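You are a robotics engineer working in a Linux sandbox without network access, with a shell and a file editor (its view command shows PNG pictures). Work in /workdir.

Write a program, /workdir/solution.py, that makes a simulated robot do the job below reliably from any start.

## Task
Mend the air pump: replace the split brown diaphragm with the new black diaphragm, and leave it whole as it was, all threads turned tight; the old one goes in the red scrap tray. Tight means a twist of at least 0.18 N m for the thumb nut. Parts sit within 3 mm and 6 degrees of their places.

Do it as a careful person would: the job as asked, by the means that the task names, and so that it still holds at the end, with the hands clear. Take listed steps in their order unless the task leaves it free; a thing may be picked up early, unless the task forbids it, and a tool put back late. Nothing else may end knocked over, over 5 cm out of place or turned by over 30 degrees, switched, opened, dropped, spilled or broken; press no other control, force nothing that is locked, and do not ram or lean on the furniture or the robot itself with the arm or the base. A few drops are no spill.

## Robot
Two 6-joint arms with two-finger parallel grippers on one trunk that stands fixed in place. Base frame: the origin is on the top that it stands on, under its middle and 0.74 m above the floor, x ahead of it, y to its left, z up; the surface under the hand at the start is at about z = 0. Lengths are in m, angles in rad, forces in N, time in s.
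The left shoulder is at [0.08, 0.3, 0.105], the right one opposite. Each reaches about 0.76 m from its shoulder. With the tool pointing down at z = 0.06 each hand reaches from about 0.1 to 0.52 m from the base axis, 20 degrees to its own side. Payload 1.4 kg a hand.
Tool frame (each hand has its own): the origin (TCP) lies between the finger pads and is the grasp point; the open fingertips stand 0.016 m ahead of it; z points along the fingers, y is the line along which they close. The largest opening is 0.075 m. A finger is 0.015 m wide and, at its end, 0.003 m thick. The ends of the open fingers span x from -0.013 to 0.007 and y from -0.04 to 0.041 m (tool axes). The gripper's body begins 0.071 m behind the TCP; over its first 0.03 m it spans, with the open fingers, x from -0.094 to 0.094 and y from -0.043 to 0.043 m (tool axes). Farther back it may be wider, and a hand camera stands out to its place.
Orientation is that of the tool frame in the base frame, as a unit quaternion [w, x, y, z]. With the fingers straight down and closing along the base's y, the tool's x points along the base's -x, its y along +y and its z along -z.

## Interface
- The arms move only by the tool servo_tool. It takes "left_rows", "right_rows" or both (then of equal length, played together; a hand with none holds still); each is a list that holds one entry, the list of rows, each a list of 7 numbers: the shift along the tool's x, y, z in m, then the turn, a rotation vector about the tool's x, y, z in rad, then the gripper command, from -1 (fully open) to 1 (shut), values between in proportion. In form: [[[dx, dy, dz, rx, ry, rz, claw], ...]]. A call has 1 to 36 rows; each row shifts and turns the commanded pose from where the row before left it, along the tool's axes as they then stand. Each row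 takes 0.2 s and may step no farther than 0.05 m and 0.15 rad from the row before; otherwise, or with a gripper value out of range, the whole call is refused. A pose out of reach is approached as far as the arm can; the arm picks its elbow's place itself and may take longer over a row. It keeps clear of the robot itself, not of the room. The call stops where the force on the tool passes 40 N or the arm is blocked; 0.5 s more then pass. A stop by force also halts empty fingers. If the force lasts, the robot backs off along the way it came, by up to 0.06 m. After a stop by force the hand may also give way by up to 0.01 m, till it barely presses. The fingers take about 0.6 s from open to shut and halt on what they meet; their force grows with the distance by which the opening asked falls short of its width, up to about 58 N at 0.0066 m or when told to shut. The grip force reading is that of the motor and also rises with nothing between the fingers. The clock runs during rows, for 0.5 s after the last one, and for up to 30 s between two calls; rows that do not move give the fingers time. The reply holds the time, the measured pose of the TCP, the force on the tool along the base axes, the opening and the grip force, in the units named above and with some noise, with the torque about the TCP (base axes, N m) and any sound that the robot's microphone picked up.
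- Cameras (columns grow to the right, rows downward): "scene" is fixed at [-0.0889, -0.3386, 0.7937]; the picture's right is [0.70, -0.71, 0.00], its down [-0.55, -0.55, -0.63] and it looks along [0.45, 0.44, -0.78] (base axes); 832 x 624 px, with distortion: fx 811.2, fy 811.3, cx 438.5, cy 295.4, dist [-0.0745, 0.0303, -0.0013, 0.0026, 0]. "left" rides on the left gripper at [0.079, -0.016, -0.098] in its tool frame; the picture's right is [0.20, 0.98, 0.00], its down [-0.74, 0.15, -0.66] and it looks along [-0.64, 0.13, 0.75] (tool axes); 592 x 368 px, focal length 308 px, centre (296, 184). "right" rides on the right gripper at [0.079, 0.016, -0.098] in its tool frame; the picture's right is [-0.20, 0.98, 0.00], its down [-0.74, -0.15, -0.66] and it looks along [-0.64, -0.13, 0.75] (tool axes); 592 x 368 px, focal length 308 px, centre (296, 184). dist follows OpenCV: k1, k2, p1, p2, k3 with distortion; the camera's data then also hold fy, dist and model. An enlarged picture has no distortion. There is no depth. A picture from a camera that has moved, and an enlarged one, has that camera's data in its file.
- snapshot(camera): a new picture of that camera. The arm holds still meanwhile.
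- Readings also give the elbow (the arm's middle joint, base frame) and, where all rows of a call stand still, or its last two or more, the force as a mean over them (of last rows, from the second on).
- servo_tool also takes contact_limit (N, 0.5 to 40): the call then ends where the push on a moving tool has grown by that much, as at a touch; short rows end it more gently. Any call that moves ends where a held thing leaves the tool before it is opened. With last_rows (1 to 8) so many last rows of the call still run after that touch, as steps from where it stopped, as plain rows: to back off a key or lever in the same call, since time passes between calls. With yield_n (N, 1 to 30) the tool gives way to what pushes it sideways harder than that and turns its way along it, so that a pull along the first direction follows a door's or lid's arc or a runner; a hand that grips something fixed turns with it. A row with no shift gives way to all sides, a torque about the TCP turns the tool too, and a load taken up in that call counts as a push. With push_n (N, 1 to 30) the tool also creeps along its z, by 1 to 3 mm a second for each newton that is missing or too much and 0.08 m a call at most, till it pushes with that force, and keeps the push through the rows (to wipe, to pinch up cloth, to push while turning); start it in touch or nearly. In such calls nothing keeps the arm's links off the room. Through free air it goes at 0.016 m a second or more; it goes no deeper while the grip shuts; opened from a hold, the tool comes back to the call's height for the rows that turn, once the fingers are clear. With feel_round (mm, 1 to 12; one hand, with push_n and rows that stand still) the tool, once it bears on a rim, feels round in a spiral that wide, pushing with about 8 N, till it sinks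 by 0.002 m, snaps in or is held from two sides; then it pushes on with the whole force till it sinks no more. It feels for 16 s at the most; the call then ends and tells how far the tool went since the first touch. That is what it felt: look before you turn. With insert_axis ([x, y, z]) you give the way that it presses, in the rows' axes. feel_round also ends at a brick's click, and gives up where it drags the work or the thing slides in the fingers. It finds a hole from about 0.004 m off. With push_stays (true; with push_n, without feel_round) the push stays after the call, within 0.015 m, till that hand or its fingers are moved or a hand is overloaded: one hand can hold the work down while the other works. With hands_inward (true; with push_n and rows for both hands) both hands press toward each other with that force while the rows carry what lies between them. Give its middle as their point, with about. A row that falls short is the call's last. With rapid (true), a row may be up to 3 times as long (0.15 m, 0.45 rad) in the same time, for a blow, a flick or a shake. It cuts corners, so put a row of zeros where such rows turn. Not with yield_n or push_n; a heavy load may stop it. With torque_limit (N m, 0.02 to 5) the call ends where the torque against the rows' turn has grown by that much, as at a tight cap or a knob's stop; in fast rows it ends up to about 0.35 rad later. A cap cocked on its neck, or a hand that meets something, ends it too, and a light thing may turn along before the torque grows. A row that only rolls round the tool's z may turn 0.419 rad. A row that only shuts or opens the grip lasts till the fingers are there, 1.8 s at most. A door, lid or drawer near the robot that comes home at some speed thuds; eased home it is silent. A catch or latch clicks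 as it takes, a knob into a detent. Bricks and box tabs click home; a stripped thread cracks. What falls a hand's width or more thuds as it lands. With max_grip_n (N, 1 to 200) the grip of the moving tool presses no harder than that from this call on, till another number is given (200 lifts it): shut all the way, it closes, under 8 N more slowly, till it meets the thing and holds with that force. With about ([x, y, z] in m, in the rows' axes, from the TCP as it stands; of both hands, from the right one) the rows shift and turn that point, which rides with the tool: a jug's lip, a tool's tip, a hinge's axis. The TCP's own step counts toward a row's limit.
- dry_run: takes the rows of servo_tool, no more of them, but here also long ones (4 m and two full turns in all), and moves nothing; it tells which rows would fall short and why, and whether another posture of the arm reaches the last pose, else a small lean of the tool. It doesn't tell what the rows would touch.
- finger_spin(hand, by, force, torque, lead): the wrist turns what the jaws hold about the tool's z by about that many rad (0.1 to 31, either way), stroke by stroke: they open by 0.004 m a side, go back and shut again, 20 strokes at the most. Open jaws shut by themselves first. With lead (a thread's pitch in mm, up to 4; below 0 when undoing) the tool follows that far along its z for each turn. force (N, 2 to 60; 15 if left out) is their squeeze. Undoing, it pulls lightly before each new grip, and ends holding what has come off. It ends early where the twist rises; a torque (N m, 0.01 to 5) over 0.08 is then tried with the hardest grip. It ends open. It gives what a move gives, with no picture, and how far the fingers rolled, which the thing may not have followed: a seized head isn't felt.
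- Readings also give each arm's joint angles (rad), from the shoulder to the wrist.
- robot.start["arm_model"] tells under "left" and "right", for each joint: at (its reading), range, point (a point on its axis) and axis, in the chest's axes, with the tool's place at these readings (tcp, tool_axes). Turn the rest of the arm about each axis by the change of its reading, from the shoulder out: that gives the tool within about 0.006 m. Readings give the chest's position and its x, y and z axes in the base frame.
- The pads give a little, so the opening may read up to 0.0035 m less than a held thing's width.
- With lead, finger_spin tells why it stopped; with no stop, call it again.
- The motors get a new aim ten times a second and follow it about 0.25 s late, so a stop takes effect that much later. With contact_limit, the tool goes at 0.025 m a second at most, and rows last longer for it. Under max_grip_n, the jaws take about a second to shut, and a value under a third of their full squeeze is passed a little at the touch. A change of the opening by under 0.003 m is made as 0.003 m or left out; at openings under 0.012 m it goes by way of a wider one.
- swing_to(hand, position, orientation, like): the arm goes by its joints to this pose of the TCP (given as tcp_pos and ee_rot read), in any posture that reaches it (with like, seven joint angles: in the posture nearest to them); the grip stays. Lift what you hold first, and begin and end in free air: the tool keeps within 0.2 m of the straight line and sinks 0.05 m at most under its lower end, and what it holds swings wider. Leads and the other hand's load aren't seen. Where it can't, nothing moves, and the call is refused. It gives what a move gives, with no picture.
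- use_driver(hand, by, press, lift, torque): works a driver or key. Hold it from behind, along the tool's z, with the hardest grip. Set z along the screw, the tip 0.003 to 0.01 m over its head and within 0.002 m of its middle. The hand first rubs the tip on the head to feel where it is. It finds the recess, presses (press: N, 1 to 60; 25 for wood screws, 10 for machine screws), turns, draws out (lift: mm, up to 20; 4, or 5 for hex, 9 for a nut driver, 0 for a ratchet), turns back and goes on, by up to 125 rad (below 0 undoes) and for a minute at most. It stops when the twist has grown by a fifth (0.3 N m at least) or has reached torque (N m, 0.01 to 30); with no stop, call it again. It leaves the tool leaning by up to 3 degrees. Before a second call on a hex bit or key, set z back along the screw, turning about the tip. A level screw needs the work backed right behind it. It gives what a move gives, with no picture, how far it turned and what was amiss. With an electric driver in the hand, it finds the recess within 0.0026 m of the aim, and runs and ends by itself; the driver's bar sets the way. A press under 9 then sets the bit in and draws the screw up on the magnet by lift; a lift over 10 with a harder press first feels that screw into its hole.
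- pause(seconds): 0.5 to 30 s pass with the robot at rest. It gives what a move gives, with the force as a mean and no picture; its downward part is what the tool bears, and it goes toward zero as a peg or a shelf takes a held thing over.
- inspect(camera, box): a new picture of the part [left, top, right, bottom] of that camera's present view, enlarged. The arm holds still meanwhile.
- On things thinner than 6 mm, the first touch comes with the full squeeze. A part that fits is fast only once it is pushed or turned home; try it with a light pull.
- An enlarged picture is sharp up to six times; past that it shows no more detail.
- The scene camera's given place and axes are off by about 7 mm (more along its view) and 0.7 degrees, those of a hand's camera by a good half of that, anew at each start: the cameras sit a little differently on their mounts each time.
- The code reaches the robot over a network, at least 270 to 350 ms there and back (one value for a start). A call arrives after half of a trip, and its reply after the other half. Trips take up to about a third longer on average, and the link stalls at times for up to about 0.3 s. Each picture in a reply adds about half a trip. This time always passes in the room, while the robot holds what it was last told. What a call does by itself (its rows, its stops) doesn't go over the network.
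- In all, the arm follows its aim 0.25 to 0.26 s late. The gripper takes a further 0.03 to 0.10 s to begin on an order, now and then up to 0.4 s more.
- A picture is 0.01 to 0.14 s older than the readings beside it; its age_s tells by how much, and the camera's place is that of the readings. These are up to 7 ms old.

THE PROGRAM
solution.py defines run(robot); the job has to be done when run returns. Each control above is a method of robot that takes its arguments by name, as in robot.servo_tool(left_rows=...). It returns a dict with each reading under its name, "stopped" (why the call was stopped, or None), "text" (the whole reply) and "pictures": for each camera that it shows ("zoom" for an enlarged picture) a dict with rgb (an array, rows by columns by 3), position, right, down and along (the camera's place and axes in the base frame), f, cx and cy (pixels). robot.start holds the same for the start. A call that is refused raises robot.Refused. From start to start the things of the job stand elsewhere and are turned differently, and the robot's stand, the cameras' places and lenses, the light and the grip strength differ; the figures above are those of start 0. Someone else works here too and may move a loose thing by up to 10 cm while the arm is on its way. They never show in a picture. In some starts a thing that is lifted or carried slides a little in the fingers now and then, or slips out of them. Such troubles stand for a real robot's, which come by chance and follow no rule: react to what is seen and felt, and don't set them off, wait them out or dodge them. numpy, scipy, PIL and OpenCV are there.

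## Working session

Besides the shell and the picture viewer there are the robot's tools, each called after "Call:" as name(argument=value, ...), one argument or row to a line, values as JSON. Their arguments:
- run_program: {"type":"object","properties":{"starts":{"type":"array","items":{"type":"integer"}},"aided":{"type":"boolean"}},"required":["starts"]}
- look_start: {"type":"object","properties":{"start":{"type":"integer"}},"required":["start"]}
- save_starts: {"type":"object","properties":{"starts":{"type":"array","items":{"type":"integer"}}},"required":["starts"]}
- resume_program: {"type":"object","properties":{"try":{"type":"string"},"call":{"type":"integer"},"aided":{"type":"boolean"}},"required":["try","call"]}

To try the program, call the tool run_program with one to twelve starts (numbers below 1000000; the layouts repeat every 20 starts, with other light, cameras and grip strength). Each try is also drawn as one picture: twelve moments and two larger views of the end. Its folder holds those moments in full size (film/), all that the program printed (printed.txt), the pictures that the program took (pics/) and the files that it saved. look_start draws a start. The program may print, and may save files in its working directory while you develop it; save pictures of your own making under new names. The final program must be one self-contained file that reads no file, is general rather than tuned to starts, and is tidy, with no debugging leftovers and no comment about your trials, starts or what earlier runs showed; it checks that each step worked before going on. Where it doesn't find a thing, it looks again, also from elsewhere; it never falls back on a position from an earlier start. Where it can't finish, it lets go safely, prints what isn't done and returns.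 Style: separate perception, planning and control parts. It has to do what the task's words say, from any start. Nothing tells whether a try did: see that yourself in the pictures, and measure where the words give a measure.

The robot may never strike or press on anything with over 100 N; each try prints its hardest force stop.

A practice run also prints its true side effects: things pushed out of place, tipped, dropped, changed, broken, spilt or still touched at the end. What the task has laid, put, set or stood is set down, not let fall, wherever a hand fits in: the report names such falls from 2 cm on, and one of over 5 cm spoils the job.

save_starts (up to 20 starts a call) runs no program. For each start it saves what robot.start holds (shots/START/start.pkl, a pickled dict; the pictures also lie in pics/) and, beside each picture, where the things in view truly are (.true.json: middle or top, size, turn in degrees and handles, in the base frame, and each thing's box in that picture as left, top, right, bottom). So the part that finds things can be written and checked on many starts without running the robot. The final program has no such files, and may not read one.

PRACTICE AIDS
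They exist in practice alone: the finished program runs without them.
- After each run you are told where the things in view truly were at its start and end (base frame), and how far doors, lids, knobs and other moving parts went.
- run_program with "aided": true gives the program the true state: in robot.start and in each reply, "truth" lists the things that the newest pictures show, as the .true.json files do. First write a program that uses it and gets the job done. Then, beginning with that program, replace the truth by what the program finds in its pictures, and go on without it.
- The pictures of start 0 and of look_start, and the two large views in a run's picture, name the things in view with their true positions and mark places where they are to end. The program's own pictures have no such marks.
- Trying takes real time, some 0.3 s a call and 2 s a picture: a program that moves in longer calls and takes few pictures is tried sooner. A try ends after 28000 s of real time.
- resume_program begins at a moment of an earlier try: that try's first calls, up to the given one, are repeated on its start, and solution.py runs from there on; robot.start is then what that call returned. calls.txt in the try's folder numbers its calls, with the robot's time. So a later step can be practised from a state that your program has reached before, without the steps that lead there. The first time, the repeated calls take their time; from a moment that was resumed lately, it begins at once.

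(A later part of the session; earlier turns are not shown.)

```bash
cd /workdir && ls -la . src dev runs && cat src/00_head.py src/40_kin.py
```

```text
.:
total 132
drwxr-xr-x  9 agent agent  4096 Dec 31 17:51 .
drwxr-xr-x 22 root  root   4096 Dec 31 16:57 ..
drwxr-xr-x  2 agent agent  4096 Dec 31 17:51 dev
-rw-r--r--  1 agent agent   690 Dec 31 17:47 exp.py
-rw-r--r--  1 agent agent  1778 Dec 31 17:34 kin.py
-rw-r--r--  1 agent agent  1968 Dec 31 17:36 lib0.py
-rw-r--r--  1 agent agent  1891 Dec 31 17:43 lib1.py
-rw-r--r--  1 agent agent   625 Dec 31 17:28 mg.py
-rw-r--r--  1 agent agent   370 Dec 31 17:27 mont.py
drwxr-xr-x  2 agent agent  4096 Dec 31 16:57 pics
-rw-r--r--  1 agent agent  1108 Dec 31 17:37 rect.py
drwxr-xr-x 11 agent agent  4096 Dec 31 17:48 runs
drwxr-xr-x 22 agent agent  4096 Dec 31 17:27 shots
-rw-r--r--  1 agent agent 14086 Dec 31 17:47 solution.py
drwxr-xr-x  2 agent agent  4096 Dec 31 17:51 src
drwxr-xr-x  3 agent agent  4096 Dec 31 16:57 start0
-rw-r--r--  1 agent agent   415 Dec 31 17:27 summ.py
-rw-r--r--  1 agent agent  1018 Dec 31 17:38 t1.py
-rw-r--r--  1 agent agent   695 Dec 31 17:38 t2.py
-rw-r--r--  1 agent agent  1328 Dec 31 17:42 t3.py
-rw-r--r--  1 agent agent   832 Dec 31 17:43 t4.py
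-rw-r--r--  1 agent agent  2203 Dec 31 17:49 t5.py
-rw-r--r--  1 agent agent   806 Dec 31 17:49 t6.py
-rw-r--r--  1 agent agent   823 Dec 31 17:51 t7.py
drwxr-xr-x  2 agent agent  4096 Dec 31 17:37 v
-rw-r--r--  1 agent agent  4777 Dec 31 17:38 vis0.py
-rw-r--r--  1 agent agent  4760 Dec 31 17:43 vis1.py

dev:
total 8
drwxr-xr-x 2 agent agent 4096 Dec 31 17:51 .
drwxr-xr-x 9 agent agent 4096 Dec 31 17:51 ..

runs:
total 44
drwxr-xr-x 11 agent agent 4096 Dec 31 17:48 .
drwxr-xr-x  9 agent agent 4096 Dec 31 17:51 ..
drwxr-xr-x  4 agent agent 4096 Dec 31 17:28 002_start4
drwxr-xr-x  4 agent agent 4096 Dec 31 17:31 003_start4
drwxr-xr-x  4 agent agent 4096 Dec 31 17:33 004_start4
drwxr-xr-x  4 agent agent 4096 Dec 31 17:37 005_start4
drwxr-xr-x  4 agent agent 4096 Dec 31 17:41 006_start4
drwxr-xr-x  4 agent agent 4096 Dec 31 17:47 007_start4
drwxr-xr-x  4 agent agent 4096 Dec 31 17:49 008_start14
drwxr-xr-x  4 agent agent 4096 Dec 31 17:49 008_start15
drwxr-xr-x  4 agent agent 4096 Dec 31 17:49 008_start3

src:
total 20
drwxr-xr-x 2 agent agent 4096 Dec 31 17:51 .
drwxr-xr-x 9 agent agent 4096 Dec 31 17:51 ..
-rw-r--r-- 1 agent agent 2266 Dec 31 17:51 00_head.py
-rw-r--r-- 1 agent agent 5211 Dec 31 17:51 40_kin.py
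"""Mend the air pump: swap its split diaphragm for the new one and close it up again.

The grid printed on the project board serves as a calibration plate. Every picture is registered
to it, which tells where a hand truly is, and the parts are found by fitting their edges.
"""
import cv2
import numpy as np
from numpy.linalg import inv, norm
from scipy.spatial.transform import Rotation

MM = 0.001
DEG = np.pi / 180
UP = np.array([0.0, 0.0, 1.0])


class Trouble(Exception):
    """A step cannot be finished."""


# ======================================================================================
# Geometry: poses are 4 x 4 matrices
# ======================================================================================

def rot(vector):
    return cv2.Rodrigues(np.asarray(vector, float))[0]


def rotvec(R):
    return Rotation.from_matrix(R).as_rotvec()


def frame(R=np.eye(3), p=(0, 0, 0)):
    T = np.eye(4)
    T[:3, :3], T[:3, 3] = R, p
    return T


def flat(x=0.0, y=0.0, z=0.0, yaw=0.0):
    return frame(rot([0, 0, yaw]), (x, y, z))


def apply(T, points):
    return np.asarray(points) @ T[:3, :3].T + T[:3, 3]


def raised(T, dz):
    return flat(z=dz) @ T


def nudged(T, twist):
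    """T shifted and turned about its own origin, along the axes of the frame it is given in."""
    return frame(rot(twist[3:]) @ T[:3, :3], T[:3, 3] + twist[:3])


def difference(A, B):
    """The twist that nudges A onto B."""
    return np.r_[B[:3, 3] - A[:3, 3], rotvec(B[:3, :3] @ A[:3, :3].T)]


def about(point, turn):
    """The motion that turns by a rotation vector about a point."""
    R = rot(turn)
    return frame(R, point - R @ point)


def unit(v):
    return np.asarray(v, float) / max(norm(v), 1e-12)


def wrap(angle):
    return (angle + np.pi) % (2 * np.pi) - np.pi


def angle_about(axis, a, b):
    return np.arctan2(axis @ np.cross(a, b), a @ b - (axis @ a) * (axis @ b))


def yaw_of(T):
    return np.arctan2(T[1, 0], T[0, 0])


def tilt_of(T):
    return np.arccos(np.clip(T[2, 2], -1, 1))


def pointing_down(position, heading, lean=(0, 0, 0)):
    """A tool pose with the fingers down and the hand's camera looking along the heading."""
    return frame(rot(lean) @ rot([0, 0, heading]) @ np.diag([-1.0, 1.0, -1.0]), position)


# ======================================================================================
# Planning: the arm's kinematics and how far its true pose lies from its readings
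# ======================================================================================

class Kinematics:
    """A yaw joint, three parallel pitch joints, and a wrist whose last two axes meet."""
    MARGINS = np.array([0.05, 0.05, 0.10, 0.10, 0.10, 0.06])

    def __init__(self, model, chest):
        self.used = [i for i, axis in enumerate(model["axis"]) if any(axis)]
        self.at = np.array(model["at"])[self.used]
        self.axes = np.array([unit(model["axis"][i]) for i in self.used]) @ chest[:3, :3].T
        self.points = apply(chest, np.array(model["point"])[self.used])
        self.low, self.high = np.array(model["range"])[self.used].T
        u, _, vt = np.linalg.svd(np.array(model["tool_axes"]).T)
        self.tool = chest @ frame(u @ vt, model["tcp"])
        a, p = self.axes, self.points
        self.wrist = p[5] + a[5] * ((p[4] - p[5]) @ a[5])
        self.wrist_in_tool = apply(inv(self.tool), self.wrist)
        self.base = p[0]

    def chain(self, q):
        """Joint axes, points on them and the tool's pose."""
        T, axes, points = np.eye(4), [], []
        for axis, point, angle in zip(self.axes, self.points, q - self.at):
            axes.append(T[:3, :3] @ axis)
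            points.append(apply(T, point))
            T = T @ about(point, axis * angle)
        return np.array(axes), np.array(points), T @ self.tool

    def forward(self, q):
        return self.chain(q)[2]

    def inverse(self, T):
        """Joint angles with the elbow up, and the least room that a joint has left (below 0: out of reach)."""
        a, p = self.axes, self.points
        normal, d = a[1], np.zeros(6)
        d[0] = angle_about(a[0], self.wrist - p[0], apply(T, self.wrist_in_tool) - p[0])
        T = about(p[0], -a[0] * d[0]) @ T
        turn = T[:3, :3] @ self.tool[:3, :3].T
        roll_axis = turn @ a[5]
        d[4] = ((np.arcsin(np.clip(roll_axis @ normal, -1, 1)) - np.arcsin(a[5] @ normal))
                * np.sign(np.cross(a[4], a[5]) @ normal))
        pitch = angle_about(normal, rot(a[4] * d[4]) @ a[5], roll_axis)
        d[5] = rotvec(rot(-a[4] * d[4]) @ rot(-normal * pitch) @ turn) @ a[5]
        reach = apply(T, self.wrist_in_tool) + rot(normal * pitch) @ (p[3] - self.wrist) - p[1]
        upper, fore = p[2] - p[1], p[3] - p[2]
        cosine = (reach @ reach - upper @ upper - fore @ fore) / (2 * norm(upper) * norm(fore))
        bent = angle_about(normal, upper, fore)
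        d[2] = np.sign(bent) * np.arccos(np.clip(cosine, -1, 1)) - bent
        d[1] = angle_about(normal, upper + rot(normal * d[2]) @ fore, reach)
        d[3] = pitch - d[1] - d[2]
        q = self.at + d
        q[5] = wrap(q[5])
        room = (np.minimum(q - self.low, self.high - q) - self.MARGINS).min()
        return q, min(room, 3 * (0.97 - cosine))


class PoseError:
    """Learns, from looks at the grid, the twist between the tool's read pose and its true one.

    A Kalman filter over joint offsets, joint sag and small offsets at the base and at the tool;
    what the last look leaves unexplained is applied near the pose where it was taken.
    """
    MEAN = np.r_[0, -0.007, 0.01, 0.015, 0, 0, -0.02, -0.035, -0.05, np.zeros(12)]
    SPREAD = np.r_[[0.025] * 6, [0.02] * 3, [0.007] * 2, 0.003, [0.007] * 2, 0.02, [0.001] * 3, [0.006] * 3]
    SCATTER = np.r_[[0.6 * MM] * 3, [0.003] * 3]

    def __init__(self, kinematics):
        self.kinematics = kinematics
        self.state, self.covariance = self.MEAN.copy(), np.diag(self.SPREAD ** 2)
        self.last = None

    def terms(self, read):
        axes, points, _ = self.kinematics.chain(self.kinematics.inverse(read)[0])
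        tcp, R, zero = read[:3, 3], read[:3, :3], np.zeros((3, 3))
        joints = np.r_[np.cross(axes, tcp - points).T, axes.T]
        levers = np.cross(axes, apply(read, [-0.044, 0, -0.1]) - points)[:, 2]
        base = np.block([[np.eye(3), np.cross(np.eye(3), tcp - [0.3, 0, 0]).T], [zero, np.eye(3)]])
        return np.c_[joints, (joints * levers)[:, 1:4], base, np.block([[R, zero], [zero, R]])]

    def twist(self, read):
        twist = self.terms(read) @ self.state
        if self.last is not None:
            apart = difference(self.last[0], read)
            twist += self.last[1] * np.exp(-(norm(apart[:3]) / 0.12) ** 2 - (norm(apart[3:]) / 0.9) ** 2)
        return twist

    def true(self, read):
        return nudged(read, self.twist(read))

    def read(self, true):
        read = true
        for _ in range(2):
            read = nudged(true, -self.twist(read))
        return read

    def doubt(self, read):
        A = self.terms(read)
        return A @ self.covariance @ A.T + np.diag(self.SCATTER ** 2)

    def learn(self, read, true, covariance):
        A, twist = self.terms(read), difference(read, true)
        gain = self.covariance @ A.T @ inv(self.doubt(read) + covariance)
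        self.state = self.state + gain @ (twist - A @ self.state)
        self.covariance = self.covariance - gain @ A @ self.covariance
        self.last = read, twist - A @ self.state
```

```bash
cd /workdir && cat lib0.py vis0.py vis1.py lib1.py exp.py
```

```text
import numpy as np, cv2, time, pickle
from scipy.spatial.transform import Rotation as Ro
np.set_printoptions(precision=4,suppress=True,linewidth=200)
def T_(R=np.eye(3),p=(0,0,0)):
    T=np.eye(4);T[:3,:3]=R;T[:3,3]=p;return T
def pose(r,h):
    q=r[h+'_ee_rot']; return T_(Ro.from_quat([q[1],q[2],q[3],q[0]]).as_matrix(),r[h+'_tcp_pos'])
DOWN=np.diag([-1.,1,-1])
def down(p,yaw=0,pitch=0):
    return T_(Ro.from_euler('ZY',[yaw,-pitch],degrees=True).as_matrix()@DOWN,p)
class Arm:
    def __init__(s,robot,h):
        s.robot,s.h=robot,h; s.r=robot.start; s.g=-1
    @property
    def T(s): return pose(s.r,s.h)
    def rows(s,A,B,step=0.025,turn=0.12):
        D=np.linalg.inv(A)@B; rv=Ro.from_matrix(D[:3,:3]).as_rotvec()
        n=max(1,int(np.ceil(max(np.linalg.norm(D[:3,3])/step,np.linalg.norm(rv)/turn))))
        return [list(Ro.from_rotvec(-rv*i/n).apply(D[:3,3]/n))+list(rv/n)+[s.g] for i in range(n)]
    def send(s,rows,**k):
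        for i in range(0,len(rows),36):
            s.r=s.robot.servo_tool(**{s.h+'_rows':[[[float(v) for v in x] for x in rows[i:i+36]]]},**k)
            if s.r['stopped']: print('STOP',s.r['stopped']);break
        return s.r
    def go(s,B,n=2,step=0.025,**k):
        for i in range(n):
            if i and np.linalg.norm(B[:3,3]-s.T[:3,3])<0.001: break
            s.send(s.rows(s.T,B,step),**k)
            if s.r['stopped']: break
        return s.r
    def grip(s,g,**k):
        s.g=g; return s.send([[0,0,0,0,0,0,g]],**k)
    def show(s,tag=''):
        r=s.r;h=s.h;print(tag,r['time'],r[h+'_tcp_pos'],np.round(Ro.from_matrix(s.T[:3,:3]@DOWN).as_euler('ZYX',degrees=True),1),'F',r[h+'_ft_force'],'M',r[h+'_wrist_torque'],'gap',r[h+'_finger_gap'],r[h+'_gripper_force'],r['stopped'],extra(r))
def extra(r):
    return [l for l in r['text'].split('\n') if not l.startswith(('left_','right_','time','chest','left joints','right joints'))]
def truth(r,name):
    return [t for t in r.get('truth',[]) if name in t['name']]
import numpy as np, cv2
from scipy.spatial.transform import Rotation as Ro
PITCH=np.array([0.04,0.04]); BOARD_Z=0.009
def rot(v): return cv2.Rodrigues(np.asarray(v,float))[0]
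def rotvec(R): return Ro.from_matrix(R).as_rotvec()
def frame(R=np.eye(3),p=(0,0,0)):
    T=np.eye(4);T[:3,:3]=R;T[:3,3]=p;return T
def flat(x,y,z,yaw): return frame(rot([0,0,yaw]),(x,y,z))
def apply(T,P): return np.asarray(P)@T[:3,:3].T+T[:3,3]
inv=np.linalg.inv
class View:
    def __init__(s,p):
        s.f=float(p['f']); s.c=np.array([p['cx'],p['cy']],float)-0.5
        s.rgb=np.ascontiguousarray(p['rgb'])
        if p.get('dist') is not None:
            K=np.array([[s.f,0,s.c[0]],[0,p['fy'],s.c[1]],[0,0,1]]);K2=K.copy();K2[1,1]=s.f
            s.rgb=cv2.undistort(s.rgb,K,np.array(p['dist'],float),None,K2)
        u,_,vt=np.linalg.svd(np.array([p['right'],p['down'],p['along']],float).T)
        s.given=frame(u@vt,p['position']); s.T=s.given.copy()
        s.h,s.w=s.rgb.shape[:2]
    def project(s,P,T=None):
        C=apply(inv(s.T if T is None else T),P); return C[...,:2]/np.maximum(C[...,2:],1e-3)*s.f+s.c
    def rays(s,uv):
        uv=np.asarray(uv,float); return np.concatenate([(uv-s.c)/s.f,np.ones(uv.shape[:-1]+(1,))],-1)
    def on_plane(s,uv,z,T=None):
        T=s.T if T is None else T
        d=s.rays(uv)@T[:3,:3].T; return T[:3,3]+d*((z-T[2,3])/np.minimum(d[...,2:],-1e-3))
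def sample(img,uv):
    sh=uv.shape[:-1]; m=uv.reshape(-1,uv.shape[-2] if uv.ndim>2 else 1,2).astype(np.float32)
    return cv2.remap(img,m[...,0],m[...,1],cv2.INTER_LINEAR,borderMode=cv2.BORDER_REPLICATE).reshape(sh+img.shape[2:])
def ridges(v,sig=1.1):
    rgb=v.rgb.astype(np.float32); g=np.log(rgb.mean(2)+12)
    s=cv2.GaussianBlur(g,(0,0),sig)
    d=lambda a,i,j: cv2.Sobel(a,cv2.CV_32F,i,j,ksize=3)/(8 if i+j==1 else 4)
    xx,yy,xy=d(s,2,0),d(s,0,2),d(s,1,1)
    lam=(xx+yy)/2+np.hypot((xx-yy)/2,xy)
    keep=np.clip(lam,0,0.02)
    a,b=[cv2.GaussianBlur(k,(0,0),2.0) for k in (xx-yy,2*xy)]
    ang=0.5*np.arctan2(b,a); nx,ny=np.cos(ang),np.sin(ang)
    t=-(d(s,1,0)*nx+d(s,0,1)*ny)/np.maximum(lam,1e-6)
    ok=(np.hypot(a,b)>0.0015)&(lam>0.002)&(np.abs(t)<0.6)
    ok[:4]=ok[-4:]=False; ok[:,:4]=ok[:,-4:]=False
    j,i=np.nonzero(ok); n=np.c_[nx[j,i],ny[j,i]]; uv=np.c_[i,j]+n*t[j,i,None]
    if len(uv)==0: return uv,n
    uv,n=uv[:30000],n[:30000]
    l,c,r=[sample(s,uv+k*n*3*sig) for k in(-1,0,1)]
    col=sample(cv2.GaussianBlur(rgb,(0,0),2),uv); sat=(col.max(1)-col.min(1))/(col.max(1)+5)
    depth=np.minimum(l,r)-c
    ok=(depth>0.008)&(depth<0.25)&(np.abs(l-r)<0.05+depth)&(sat<0.3)&(col.mean(1)>45)
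    return uv[ok],n[ok]
def fit_grid(v,T0,phase=(0,0),dbg=None):
    """T0 camera in board-aligned frame"""
    uv,n=ridges(v)
    P=v.on_plane(uv,BOARD_Z,T0); ok=np.linalg.norm(P-T0[:3,3],axis=1)<max(0.5,1.6*T0[2,3])
    uv,n=uv[ok],n[ok]; ray=v.rays(uv); R=T0[:3,:3].copy()
    def slant(R):
        e=[]
        for k in(1,0):
            a=R[k]; d=a[:2]-ray[:,:2]*a[2]; d/=np.linalg.norm(d,axis=1)[:,None]; e.append((d*n).sum(1))
        return np.array(e).T
    for c in(.2,.15,.1,.07,.05,.04):
        e=slant(R); fam=np.abs(e).argmin(1); ix=np.arange(len(e)); e=e[ix,fam]
        J=np.array([(slant(rot(1e-4*np.eye(3)[k])@R)[ix,fam]-e)/1e-4 for k in range(3)]).T
        w=1/(1+(e/c)**2)**2
        R=rot(-np.linalg.solve((J.T*w)@J+np.eye(3)*0.5,(J.T*w)@e))@R
    ok=np.abs(e)<0.15; uv,n,fam,ray=uv[ok],n[ok],fam[ok],ray[ok]; ix=np.arange(len(uv))
    d=ray@R.T; q=(d[:,:2]/-np.minimum(d[:,2:],-1e-3))[ix,fam]
    hs=T0[2,3]-BOARD_Z+np.arange(-0.025,0.025,0.001)
    S=np.array([np.exp(2j*np.pi*hs[:,None]*q[fam==k]/PITCH[k]).sum(1) for k in(0,1)])
    b=np.abs(S).sum(0).argmax()
    xy=np.array(phase)-np.angle(S[:,b])/(2*np.pi)*PITCH
    mid=v.on_plane(np.median(uv,0),BOARD_Z,T0)
    pivot=T0[:3,3]+T0[:3,:3]@[0,0,0.12 if T0[2,3]<.5 else 0]; want=pivot-R@[0,0,0.12 if T0[2,3]<.5 else 0]
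    xy+=PITCH*np.round((want[:2]-xy)/PITCH)
    T=frame(R,[*xy,hs[b]+BOARD_Z]); ph=np.array(phase)[fam]; pt=PITCH[fam]
    def res(T,line):
        N=np.zeros((len(uv),3)); N[ix,fam]=T[2,3]-BOARD_Z; N[:,2]=line-T[:2,3][fam]; N=N@T[:3,:3]
        return (N*ray).sum(1)/np.linalg.norm(N[:,:2],axis=1)*v.f
    for c in(4,3,2,1.5,1,.7,.5,.5):
        x=v.on_plane(uv,BOARD_Z,T)[ix,fam]; line=ph+pt*np.round((x-ph)/pt); e=res(T,line)
        def step(T,x): return frame(rot(x[3:])@T[:3,:3],T[:3,3]+x[:3])
        J=np.array([(res(step(T,1e-5*np.eye(6)[k]),line)-e)/1e-5 for k in range(6)]).T
        w=1/(1+(e/c)**2)**2; H=(J.T*w)@J
        T=step(T,-np.linalg.solve(H+np.eye(6)*1e2,(J.T*w)@e))
    good=np.abs(e)<1
    if dbg is not None: dbg.update(uv=uv,e=e,fam=fam,line=line,T=T)
    return T,[(good&(fam==k)).sum() for k in(0,1)],np.sqrt(np.diag(inv(H+np.eye(6)))),np.std(e[good])
class Box:
    def __init__(s,lo,hi):
        s.lo,s.hi=np.array(lo,float),np.array(hi,float)
        s.normals=np.r_[np.eye(3),-np.eye(3)]; s.offsets=np.r_[s.hi,-s.lo]
    def edges(s,eye,step):
        P,D=[],[]
        for k in range(3):
            i,j=(k+1)%3,(k+2)%3; n=max(2,int((s.hi[k]-s.lo[k])/step))
            for a in(s.lo,s.hi):
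                for b in(s.lo,s.hi):
                    p=np.zeros((n,3)); p[:,i],p[:,j]=a[i],b[j]; p[:,k]=s.lo[k]+(np.arange(n)+.5)/n*(s.hi[k]-s.lo[k])
                    P.append(p); D.append(np.tile(np.eye(3)[k],(n,1)))
        return np.vstack(P),np.vstack(D)
class Cyl:
    def __init__(s,x,r,z0,z1,y=0.):
        s.c,s.r,s.z=np.array([x,y,0.]),r,(z0,z1)
        a=np.arange(20)*np.pi/10; n=np.c_[np.cos(a),np.sin(a),0*a]
        s.normals=np.r_[n,[[0,0,1],[0,0,-1]]]; s.offsets=np.r_[n@s.c+r*0.985,z1,-z0]
    def edges(s,eye,step):
        n=max(10,int(2*np.pi*s.r/step)); a=np.arange(n)*2*np.pi/n; u=np.c_[np.cos(a),np.sin(a),0*a]
        P=[s.c+s.r*u+[0,0,z] for z in set(s.z)]; D=[np.c_[-u[:,1],u[:,0],0*a]]*len(P)
        e=(eye-s.c)[:2]; d=np.linalg.norm(e); m=int((s.z[1]-s.z[0])/step+.5)
        if d>s.r*1.2 and m:
            for sg in(-1,1):
                b=np.arctan2(e[1],e[0])+sg*np.arccos(s.r/d)
                P.append(s.c+np.c_[np.full(m,s.r*np.cos(b)),np.full(m,s.r*np.sin(b)),s.z[0]+(np.arange(m)+.5)/m*(s.z[1]-s.z[0])]); D.append(np.tile([0,0,1.],(m,1)))
        return np.vstack(P),np.vstack(D)
def hidden(P,eye,solids,grow=-1e-4):
    out=np.zeros(len(P),bool)
    for s in solids:
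        a=P@s.normals.T-s.offsets-grow; b=(eye-P)@s.normals.T; b=np.where(np.abs(b)<1e-12,1e-12,b); t=-a/b
        out|=np.maximum(np.where(b<0,t,0).max(1),0)<np.minimum(np.where(b>0,t,1).min(1),1)
    return out
def outline(model,eye,step):
    e=[s.edges(eye,step) for s in model]; P=np.vstack([a for a,_ in e]); D=np.vstack([a for _,a in e]); k=np.concatenate([np.full(len(a),i) for i,(a,_) in enumerate(e)])
    ok=~hidden(P,eye,model); return P[ok],D[ok],k[ok]
def grads(v,sig=0.9):
    if not hasattr(v,'_g'):
        c=cv2.GaussianBlur(v.rgb.astype(np.float32),(0,0),sig)+14
        F=np.dstack([np.sqrt(c.mean(2))/7,1.5*np.log(c[...,0]/c[...,1]),1.5*np.log(c[...,2]/c[...,1])])
        v._g=[cv2.Sobel(F,cv2.CV_32F,i,1-i,ksize=3)/8 for i in(1,0)]
    return v._g
def strength(v,uv,n):
    gx,gy=[sample(g,uv) for g in grads(v)]
    a=np.linalg.norm(gx*n[...,:1]+gy*n[...,1:],axis=-1); b=np.linalg.norm(gx*n[...,1:]-gy*n[...,:1],axis=-1)
    return a,b
def moved(T,x): return T@frame(rot(x[3:]),x[:3])
def seen(v,model,T,px=4):
    eye=apply(inv(T),v.T[:3,3]); P,D,k=outline(model,eye,max(px*np.linalg.norm(eye)/v.f,0.0005))
    uv=v.project(apply(T,P)); t=v.project(apply(T,P+D*1e-4))-uv; t/=np.linalg.norm(t,axis=1)[:,None]+1e-12
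    ok=(uv>3).all(1)&(uv<[v.w-4,v.h-4]).all(1)
    if getattr(v,'mask',None) is not None: ok&=sample(v.mask,uv)==0
    return P[ok],uv[ok],np.c_[-t[:,1],t[:,0]][ok],k[ok]
def match(v,uv,n,reach):
    o=np.arange(-np.ceil(2.5*reach),np.ceil(2.5*reach)+.1,.5)
    a,b=strength(v,uv[:,None]+n[:,None]*o[:,None],n[:,None])
    peak=(a[:,1:-1]>=a[:,:-2])&(a[:,1:-1]>a[:,2:])&(a[:,1:-1]>2*b[:,1:-1])
    q=np.where(peak,a[:,1:-1]**2/(a[:,1:-1]**2+0.025**2),0)
    j=(q*np.exp(-.5*(o[1:-1]/reach)**2)).argmax(1); i=np.arange(len(uv))
    l,c,r=a[i,j],a[i,j+1],a[i,j+2]
    return o[j+1]+0.25*(l-r)/np.minimum(l-2*c+r,-1e-9),q[i,j]
def fit(views,model,T0,sig,reaches=(6,4,3,2,1.5,1,1),start=None):
    T=(T0 if start is None else start).copy(); prior=np.diag(1/np.maximum(np.array(sig,float),1e-7)**2)
    for reach in reaches:
        D=inv(T0)@T; H=prior.copy(); g=-prior@np.r_[D[:3,3],rotvec(D[:3,:3])]; hit=tot=0
        for v in views:
            P,uv,n,k=seen(v,model,T)
            if len(P)==0: continue
            d,q=match(v,uv,n,reach)
            J=np.array([((v.project(apply(moved(T,1e-5*e),P))-uv)*n).sum(1)/1e-5 for e in np.eye(6)]).T
            w=q/(1+(d/reach)**2)**2/4; H+=(J.T*w)@J; g+=(J.T*w)@d; hit+=(q*(np.abs(d)<1.2)).sum(); tot+=len(P)
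        T=moved(T,np.linalg.solve(H,g))
    return T,hit/max(tot,1),np.sqrt(np.diag(inv(H)))
def draw(v,model,T,sc=2,im=None):
    if im is None: im=cv2.resize(v.rgb[:,:,::-1],None,fx=sc,fy=sc,interpolation=cv2.INTER_CUBIC)
    P,uv,n,k=seen(v,model,T)
    if len(P):
        d,q=match(v,uv,n,1.)
        for u,a,b in zip(uv,d,q): cv2.circle(im,tuple(int(x) for x in((u+.5)*sc-.5)*16),10,(0,255,0) if abs(a)<1.2 and b>.3 else (0,0,255),-1,cv2.LINE_AA,4)
    return im
mm=1e-3
def nutm(x,z): return [Cyl(x,13*mm,z+5*mm,z+16*mm),Cyl(x,3.3*mm,z+16*mm,z+16*mm)]
CLOSED=[Box([-.078,-.028,0],[.078,.028,.022]),Box([-.078,-.028,.022],[.078,.028,.058])]+nutm(-.066,.058)+nutm(.066,.058)
PLANAR=[.01,.01,0,0,0,.05]
MOUNT4={'left':[.0775,-.0134,-.0929],'right':[.0805,.0186,-.0898]}
LOG=[]
class Hand(Arm):
    def __init__(s,robot,h,B):
        super().__init__(robot,h); s.B=B; s.C=np.eye(3); s.d=np.zeros(3)
        v=View(robot.start['pictures'][h]) if h in robot.start.get('pictures',{}) else View(robot.snapshot(camera=h)['pictures'][h])
        s.M=inv(s.T)@v.given; s.M[:3,3]=MOUNT4[h]
    @property
    def true(s): return frame(s.C@s.T[:3,:3],s.T[:3,3]+s.d)
    def look(s,tag=''):
        r=s.robot.snapshot(camera=s.h); s.tr=r; v=View(r['pictures'][s.h])
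        T,n,sd,rms=fit_grid(v,inv(s.B)@s.true@s.M,phase=(0,0.005)); v.T=s.B@T; W=v.T@inv(s.M)
        if min(n)>60:
            s.C=W[:3,:3]@s.T[:3,:3].T; s.d=W[:3,3]-s.T[:3,3]
        else: v.T=s.true@s.M
        print('  look',tag,s.h,'true',np.round(W[:3,3]*1e3,1),'d',np.round(s.d*1e3,1),'C',np.round(np.degrees(rotvec(s.C)),1),[int(k) for k in n])
        LOG.append((tag,s.h,s.r,r['pictures'][s.h],v.T)); pickle.dump(LOG,open('log.pkl','wb')); s.v=v
        return v
    def zoom(s,box,tag=''):
        p=s.robot.inspect(camera=s.h,box=box)['pictures']['zoom']; LOG.append((tag+'z',s.h,s.r,p,s.v.T)); pickle.dump(LOG,open('log.pkl','wb'))
    def to(s,W,**k): return s.go(frame(s.C.T@W[:3,:3],W[:3,3]-s.d),**k)
    def gap(s,w,**k): return s.grip(1-w/0.0375,**k)
    def spin(s,**k):
        s.r=s.robot.finger_spin(hand=s.h,**k); s.g=1-s.r[s.h+'_finger_gap']/0.0375; s.show(str(k))
def tell(robot,names=('pump c','nut','diaph','arm','lever')):
    r=robot.inspect(camera='scene',box=[330,220,520,360])
    for t in r.get('truth',[]):
        if any(n in t['name'] for n in names): print('    ',t['name'],t['centre'],t['yaw'],t.get('tilt'),t['size'],{k:v for k,v in t.items() if k not in('name','centre','yaw','tilt','size','box','foot_top_z')})
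B4=flat(0.309,0.085,0,np.radians(-93)); P4=flat(0.2806,0.0322,0.009,np.radians(-105.2))
def run(robot):
    b=truth(robot.start,'board')[0]; B=flat(*b['centre'][:2],0,np.radians(b['yaw']))
    L=Hand(robot,'left',B); rng=np.random.default_rng(1)
    L.go(down([0.36,0.28,0.135]))
    for i in range(8):
        az=np.radians(rng.uniform(-55,-20)); r=rng.uniform(.24,.36); 
        for yw in (-90,-30,30,90)[::1 if i%2 else -1]:
            p=np.array([.06+r*np.cos(az),.3+r*np.sin(az),rng.uniform(.115,.135)])
            T=down(p,yw+np.degrees(az)); T[:3,:3]=rot(np.radians(rng.uniform(2,14))*np.array([np.sin(az),-np.cos(az),0])+np.radians(rng.uniform(-5,5))*np.array([np.cos(az),np.sin(az),0]))@T[:3,:3]
            L.go(T,n=1,step=.04); L.look()
    print('.'+' '*1500+'.')
```

View /workdir/start0/pics/000_scene.png

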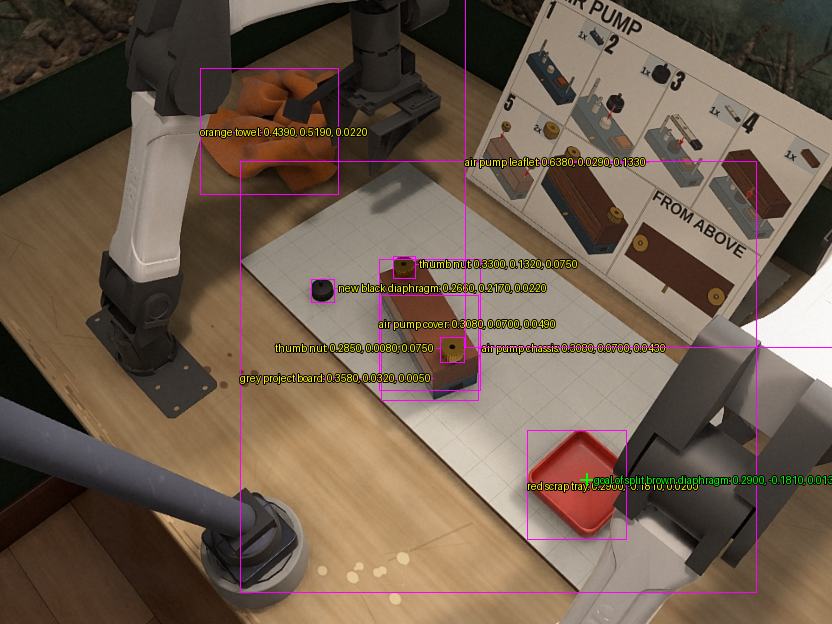

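```bash
cd /workdir && cat mg.py t5.py t7.py && cat shots/4/pics/*scene*.true.json | head -c 3000; ls shots/4/pics runs/007_start4 runs/007_start4/pics; nproc; free -g
```

```text
import sys,cv2,numpy as np
out=sys.argv[1]; cols=int(sys.argv[2]); sc=float(sys.argv[3]); fs=sys.argv[4:]
ims=[cv2.imread(f) for f in fs]
ims=[cv2.resize(i,None,fx=sc,fy=sc,interpolation=cv2.INTER_AREA if sc<1 else cv2.INTER_CUBIC) for i in ims]
h=max(i.shape[0] for i in ims); w=max(i.shape[1] for i in ims)
rows=(len(ims)+cols-1)//cols
M=np.zeros((rows*h,cols*w,3),np.uint8)
for k,(i,f) in enumerate(zip(ims,fs)):
    i=i.copy(); p=f.split('/'); cv2.putText(i,(p[1] if p[0]=='runs' else '')+' '+p[-1][:-4],(4,14),0,0.45,(0,255,255),1)
    M[k//cols*h:k//cols*h+i.shape[0],k%cols*w:k%cols*w+i.shape[1]]=i
cv2.imwrite(out,M)
exec(open('vis0.py').read()+open('vis1.py').read())
from lib0 import pose
import pickle,json,time
np.set_printoptions(precision=2,suppress=True,linewidth=200)
def chain(m,q):
    T=np.eye(4); ax=[];pt=[]
    for i in(0,1,3,4,5,6):
        a=np.array(m['axis'][i],float);a/=np.linalg.norm(a);p=np.array(m['point'][i])+[0,0,.105]
        ax.append(T[:3,:3]@a);pt.append(apply(T,p)); R=rot(a*(q[i]-m['at'][i])); T=T@frame(R,p-R@p)
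    return np.array(ax),np.array(pt),T@frame(np.array(m['tool_axes']).T,np.array(m['tcp'])+[0,0,.105])
if __name__=='__main__':
  for s in(3,14,15):
    log=pickle.load(open(f'runs/008_start{s}/log.pkl','rb')); m=pickle.load(open(f'shots/{s}/start.pkl','rb'))['arm_model']['left']
    A=[];b=[];Ms=[];fk=[];qp=None
    for tag,h,r,p,T in log:
        v=View(p); tool=pose(r,h); Ms.append((inv(tool)@v.given)[:3,3]); q=np.array(r['left_joint angles']); ax,pt,F=chain(m,q); fk.append(F[:3,3]-tool[:3,3])
        c=v.given[:3,3]; e=np.r_[T[:3,3]-c,rotvec(T[:3,:3]@v.given[:3,:3].T)*.15]
        J=np.r_[np.cross(ax,c-pt).T,ax.T*.15]; R=tool[:3,:3]; Z=np.zeros((3,3))
        tau=[np.cross(ax[i],tool[:3,3]-.1*R[:,2]-.044*R[:,0]-pt[i])[2] for i in range(6)]
        sg=np.sign(q-qp)[[0,1,3,4,5,6]] if qp is not None else np.zeros(6); qq=q[[0,1,3,4,5,6]]; qp=q
        base=np.r_[np.c_[np.eye(3),np.cross(np.eye(3),c-[.3,0,0]).T],np.c_[Z,np.eye(3)*.15]]
        A.append(np.c_[J,np.r_[np.c_[R,Z],np.c_[Z,R*.15]],base,J*tau*5,J*sg,J*qq]); b.append(e)
    A=np.array(A);b=np.array(b)
    print(s,'M sd',np.std(Ms,0)*1e3,'fk',np.mean(fk,0)*1e3,np.std(fk,0)*1e3)
    for name,n in(('off+mount+base',range(18)),('+grav',range(24)),('+lash',range(30)),('lash only',list(range(18))+list(range(24,30))),('+scale',range(36))):
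        n=list(n); w=np.ones(len(b)); sig=np.r_[[.02]*6,[.004]*3,[.007]*3,[.005]*3,[.003,.003,.01],[.02]*6,[.01]*6,[.01]*6][n]
        for it in range(8):
            X=(A[:,:,n]*w[:,None,None]).reshape(-1,len(n))/5e-4; y=(b*w[:,None]).ravel()/5e-4
            x=np.linalg.solve(X.T@X+np.diag(sig**-2),X.T@y); res=(b-A[:,:,n]@x)*1e3; w=1/np.sqrt(1+(np.linalg.norm(res,axis=1)/1.5)**4)
        print('  ',name,1.48*np.median(np.abs(res),0),'| x',np.round(x*1e3))
exec(open('src/00_head.py').read()+open('src/40_kin.py').read())
import pickle,time
from lib0 import pose
np.set_printoptions(precision=3,suppress=True,linewidth=200)
st=pickle.load(open('shots/3/start.pkl','rb'))
for h in('left','right'):
    K=Kinematics(st['arm_model'][h],frame(np.array(st['chest axes']).T,st['chest position']))
    rng=np.random.default_rng(0); e=[]; t=time.time()
    for i in range(200):
        q=K.at+rng.uniform(-1,1,6)*[1,.5,.6,.6,.6,2]; T=K.forward(q); q2,room=K.inverse(T); e.append(np.r_[q2-q,difference(T,K.forward(q2))])
    print(h,np.abs(e).max(0),time.time()-t)
K=Kinematics(st['arm_model']['left'],frame(np.array(st['chest axes']).T,st['chest position']))
for tag,h,r,p,T in pickle.load(open('runs/008_start3/log.pkl','rb'))[:6]:
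    print(K.inverse(pose(r,h)),r['left_joint angles'])
{"time_s": 0.0, "things": [{"name": "air pump chassis", "centre": [0.281, 0.032, 0.043], "size": [0.156, 0.056, 0.067], "yaw": -105.0, "tilt": 0, "foot_top_z": [0.009, 0.076], "box": [369, 271, 485, 329]}, {"name": "air pump cover", "centre": [0.281, 0.032, 0.049], "size": [0.156, 0.056, 0.036], "yaw": -105.0, "tilt": 0, "foot_top_z": [0.031, 0.067], "box": [365, 252, 491, 326]}, {"name": "new black diaphragm", "centre": [0.191, 0.235, 0.022], "size": [0.028, 0.028, 0.026], "yaw": -74.0, "tilt": 0, "foot_top_z": [0.009, 0.035], "box": [268, 350, 290, 371]}, {"name": "thumb nut", "centre": [0.298, 0.095, 0.075], "size": [0.026, 0.026, 0.016], "yaw": -105.0, "tilt": 0, "foot_top_z": [0.067, 0.083], "box": [369, 262, 389, 283]}, {"name": "thumb nut", "centre": [0.264, -0.032, 0.075], "size": [0.026, 0.026, 0.016], "yaw": -105.0, "tilt": 0, "foot_top_z": [0.067, 0.083], "box": [467, 287, 487, 309]}, {"name": "scrap", "top": [0.238, -0.127, 0.013], "size": [0.084, 0.084], "yaw": -93.0}, {"name": "grey project board", "centre": [0.309, 0.085, 0.005], "size": [0.6, 0.29, 0.009], "yaw": -93.0, "tilt": 0, "foot_top_z": [0.0, 0.009], "box": [177, 170, 605, 391]}, {"name": "red scrap tray", "centre": [0.238, -0.127, 0.02], "size": [0.09, 0.09, 0.022], "yaw": -93.0, "tilt": 0, "foot_top_z": [0.009, 0.031], "box": [511, 290, 579, 359]}, {"name": "air pump leaflet", "centre": [0.583, 0.093, 0.133], "size": [0.42, 0.193, 0.265], "yaw": -90.0, "tilt": 0, "foot_top_z": [0.0, 0.265], "box": [190, -47, 555, 160]}, {"name": "orange towel", "centre": [0.389, 0.569, 0.022], "corners": [[0.279, 0.634, 0.005], [0.308, 0.441, 0.005], [0.484, 0.543, 0.034], [0.405, 0.696, 0.016]], "top_z": 0.075, "own_corners": [[0.479, 0.58, 0.003], [0.396,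 0.669, 0.003], [0.305, 0.68, 0.022], [0.308, 0.441, 0.005]], "lies_open": 0.3, "box": [-8, 147, 93, 309]}, {"name": "cream laundry basket", "centre": [0.54, -0.635, 0.045], "size": [0.36, 0.28, 0.09], "yaw": 90.0, "tilt": 0, "foot_top_z": [0.0, 0.09], "box": [772, 6, 889, 214]}, {"name": "teal t-shirt", "centre": [0.544, -0.658, 0.046], "corners": [[0.431, -0.596, 0.007], [0.481, -0.75, 0.047], [0.653, -0.725, 0.023], [0.61, -0.511, 0.011]], "top_z": 0.132, "own_corners": [[0.662, -0.655, 0.007], [0.533, -0.676, 0.005], [0.63, -0.528, 0.006], [0.622, -0.722, 0.005]], "lies_open": 0.13, "neck": [0.428, -0.627, 0.007], "box": [806, 46, 889, 192]}]}runs/007_start4:
calls.txt
film
film.png
log.pkl
pics
printed.txt
solution.py

runs/007_start4/pics:
000_left.json
000_left.png
000_right.json
000_right.png
000_scene.json
000_scene.png
006_left.json
006_left.png
010_left.json
010_left.png
014_left.json
014_left.png
019_left.json
019_left.png
020_zoom.json
020_zoom.png
023_left.json
023_left.png
024_zoom.json
024_zoom.png
027_left.json
027_left.png
028_zoom.json
028_zoom.png

shots/4/pics:
000_left.json
000_left.png
000_left.true.json
000_right.json
000_right.png
000_right.true.json
000_scene.json
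000_scene.png
000_scene.true.json
2
               total        used        free      shared  buff/cache   available
Mem:               3           0           3           0           0           3
Swap:              0           0           0
```

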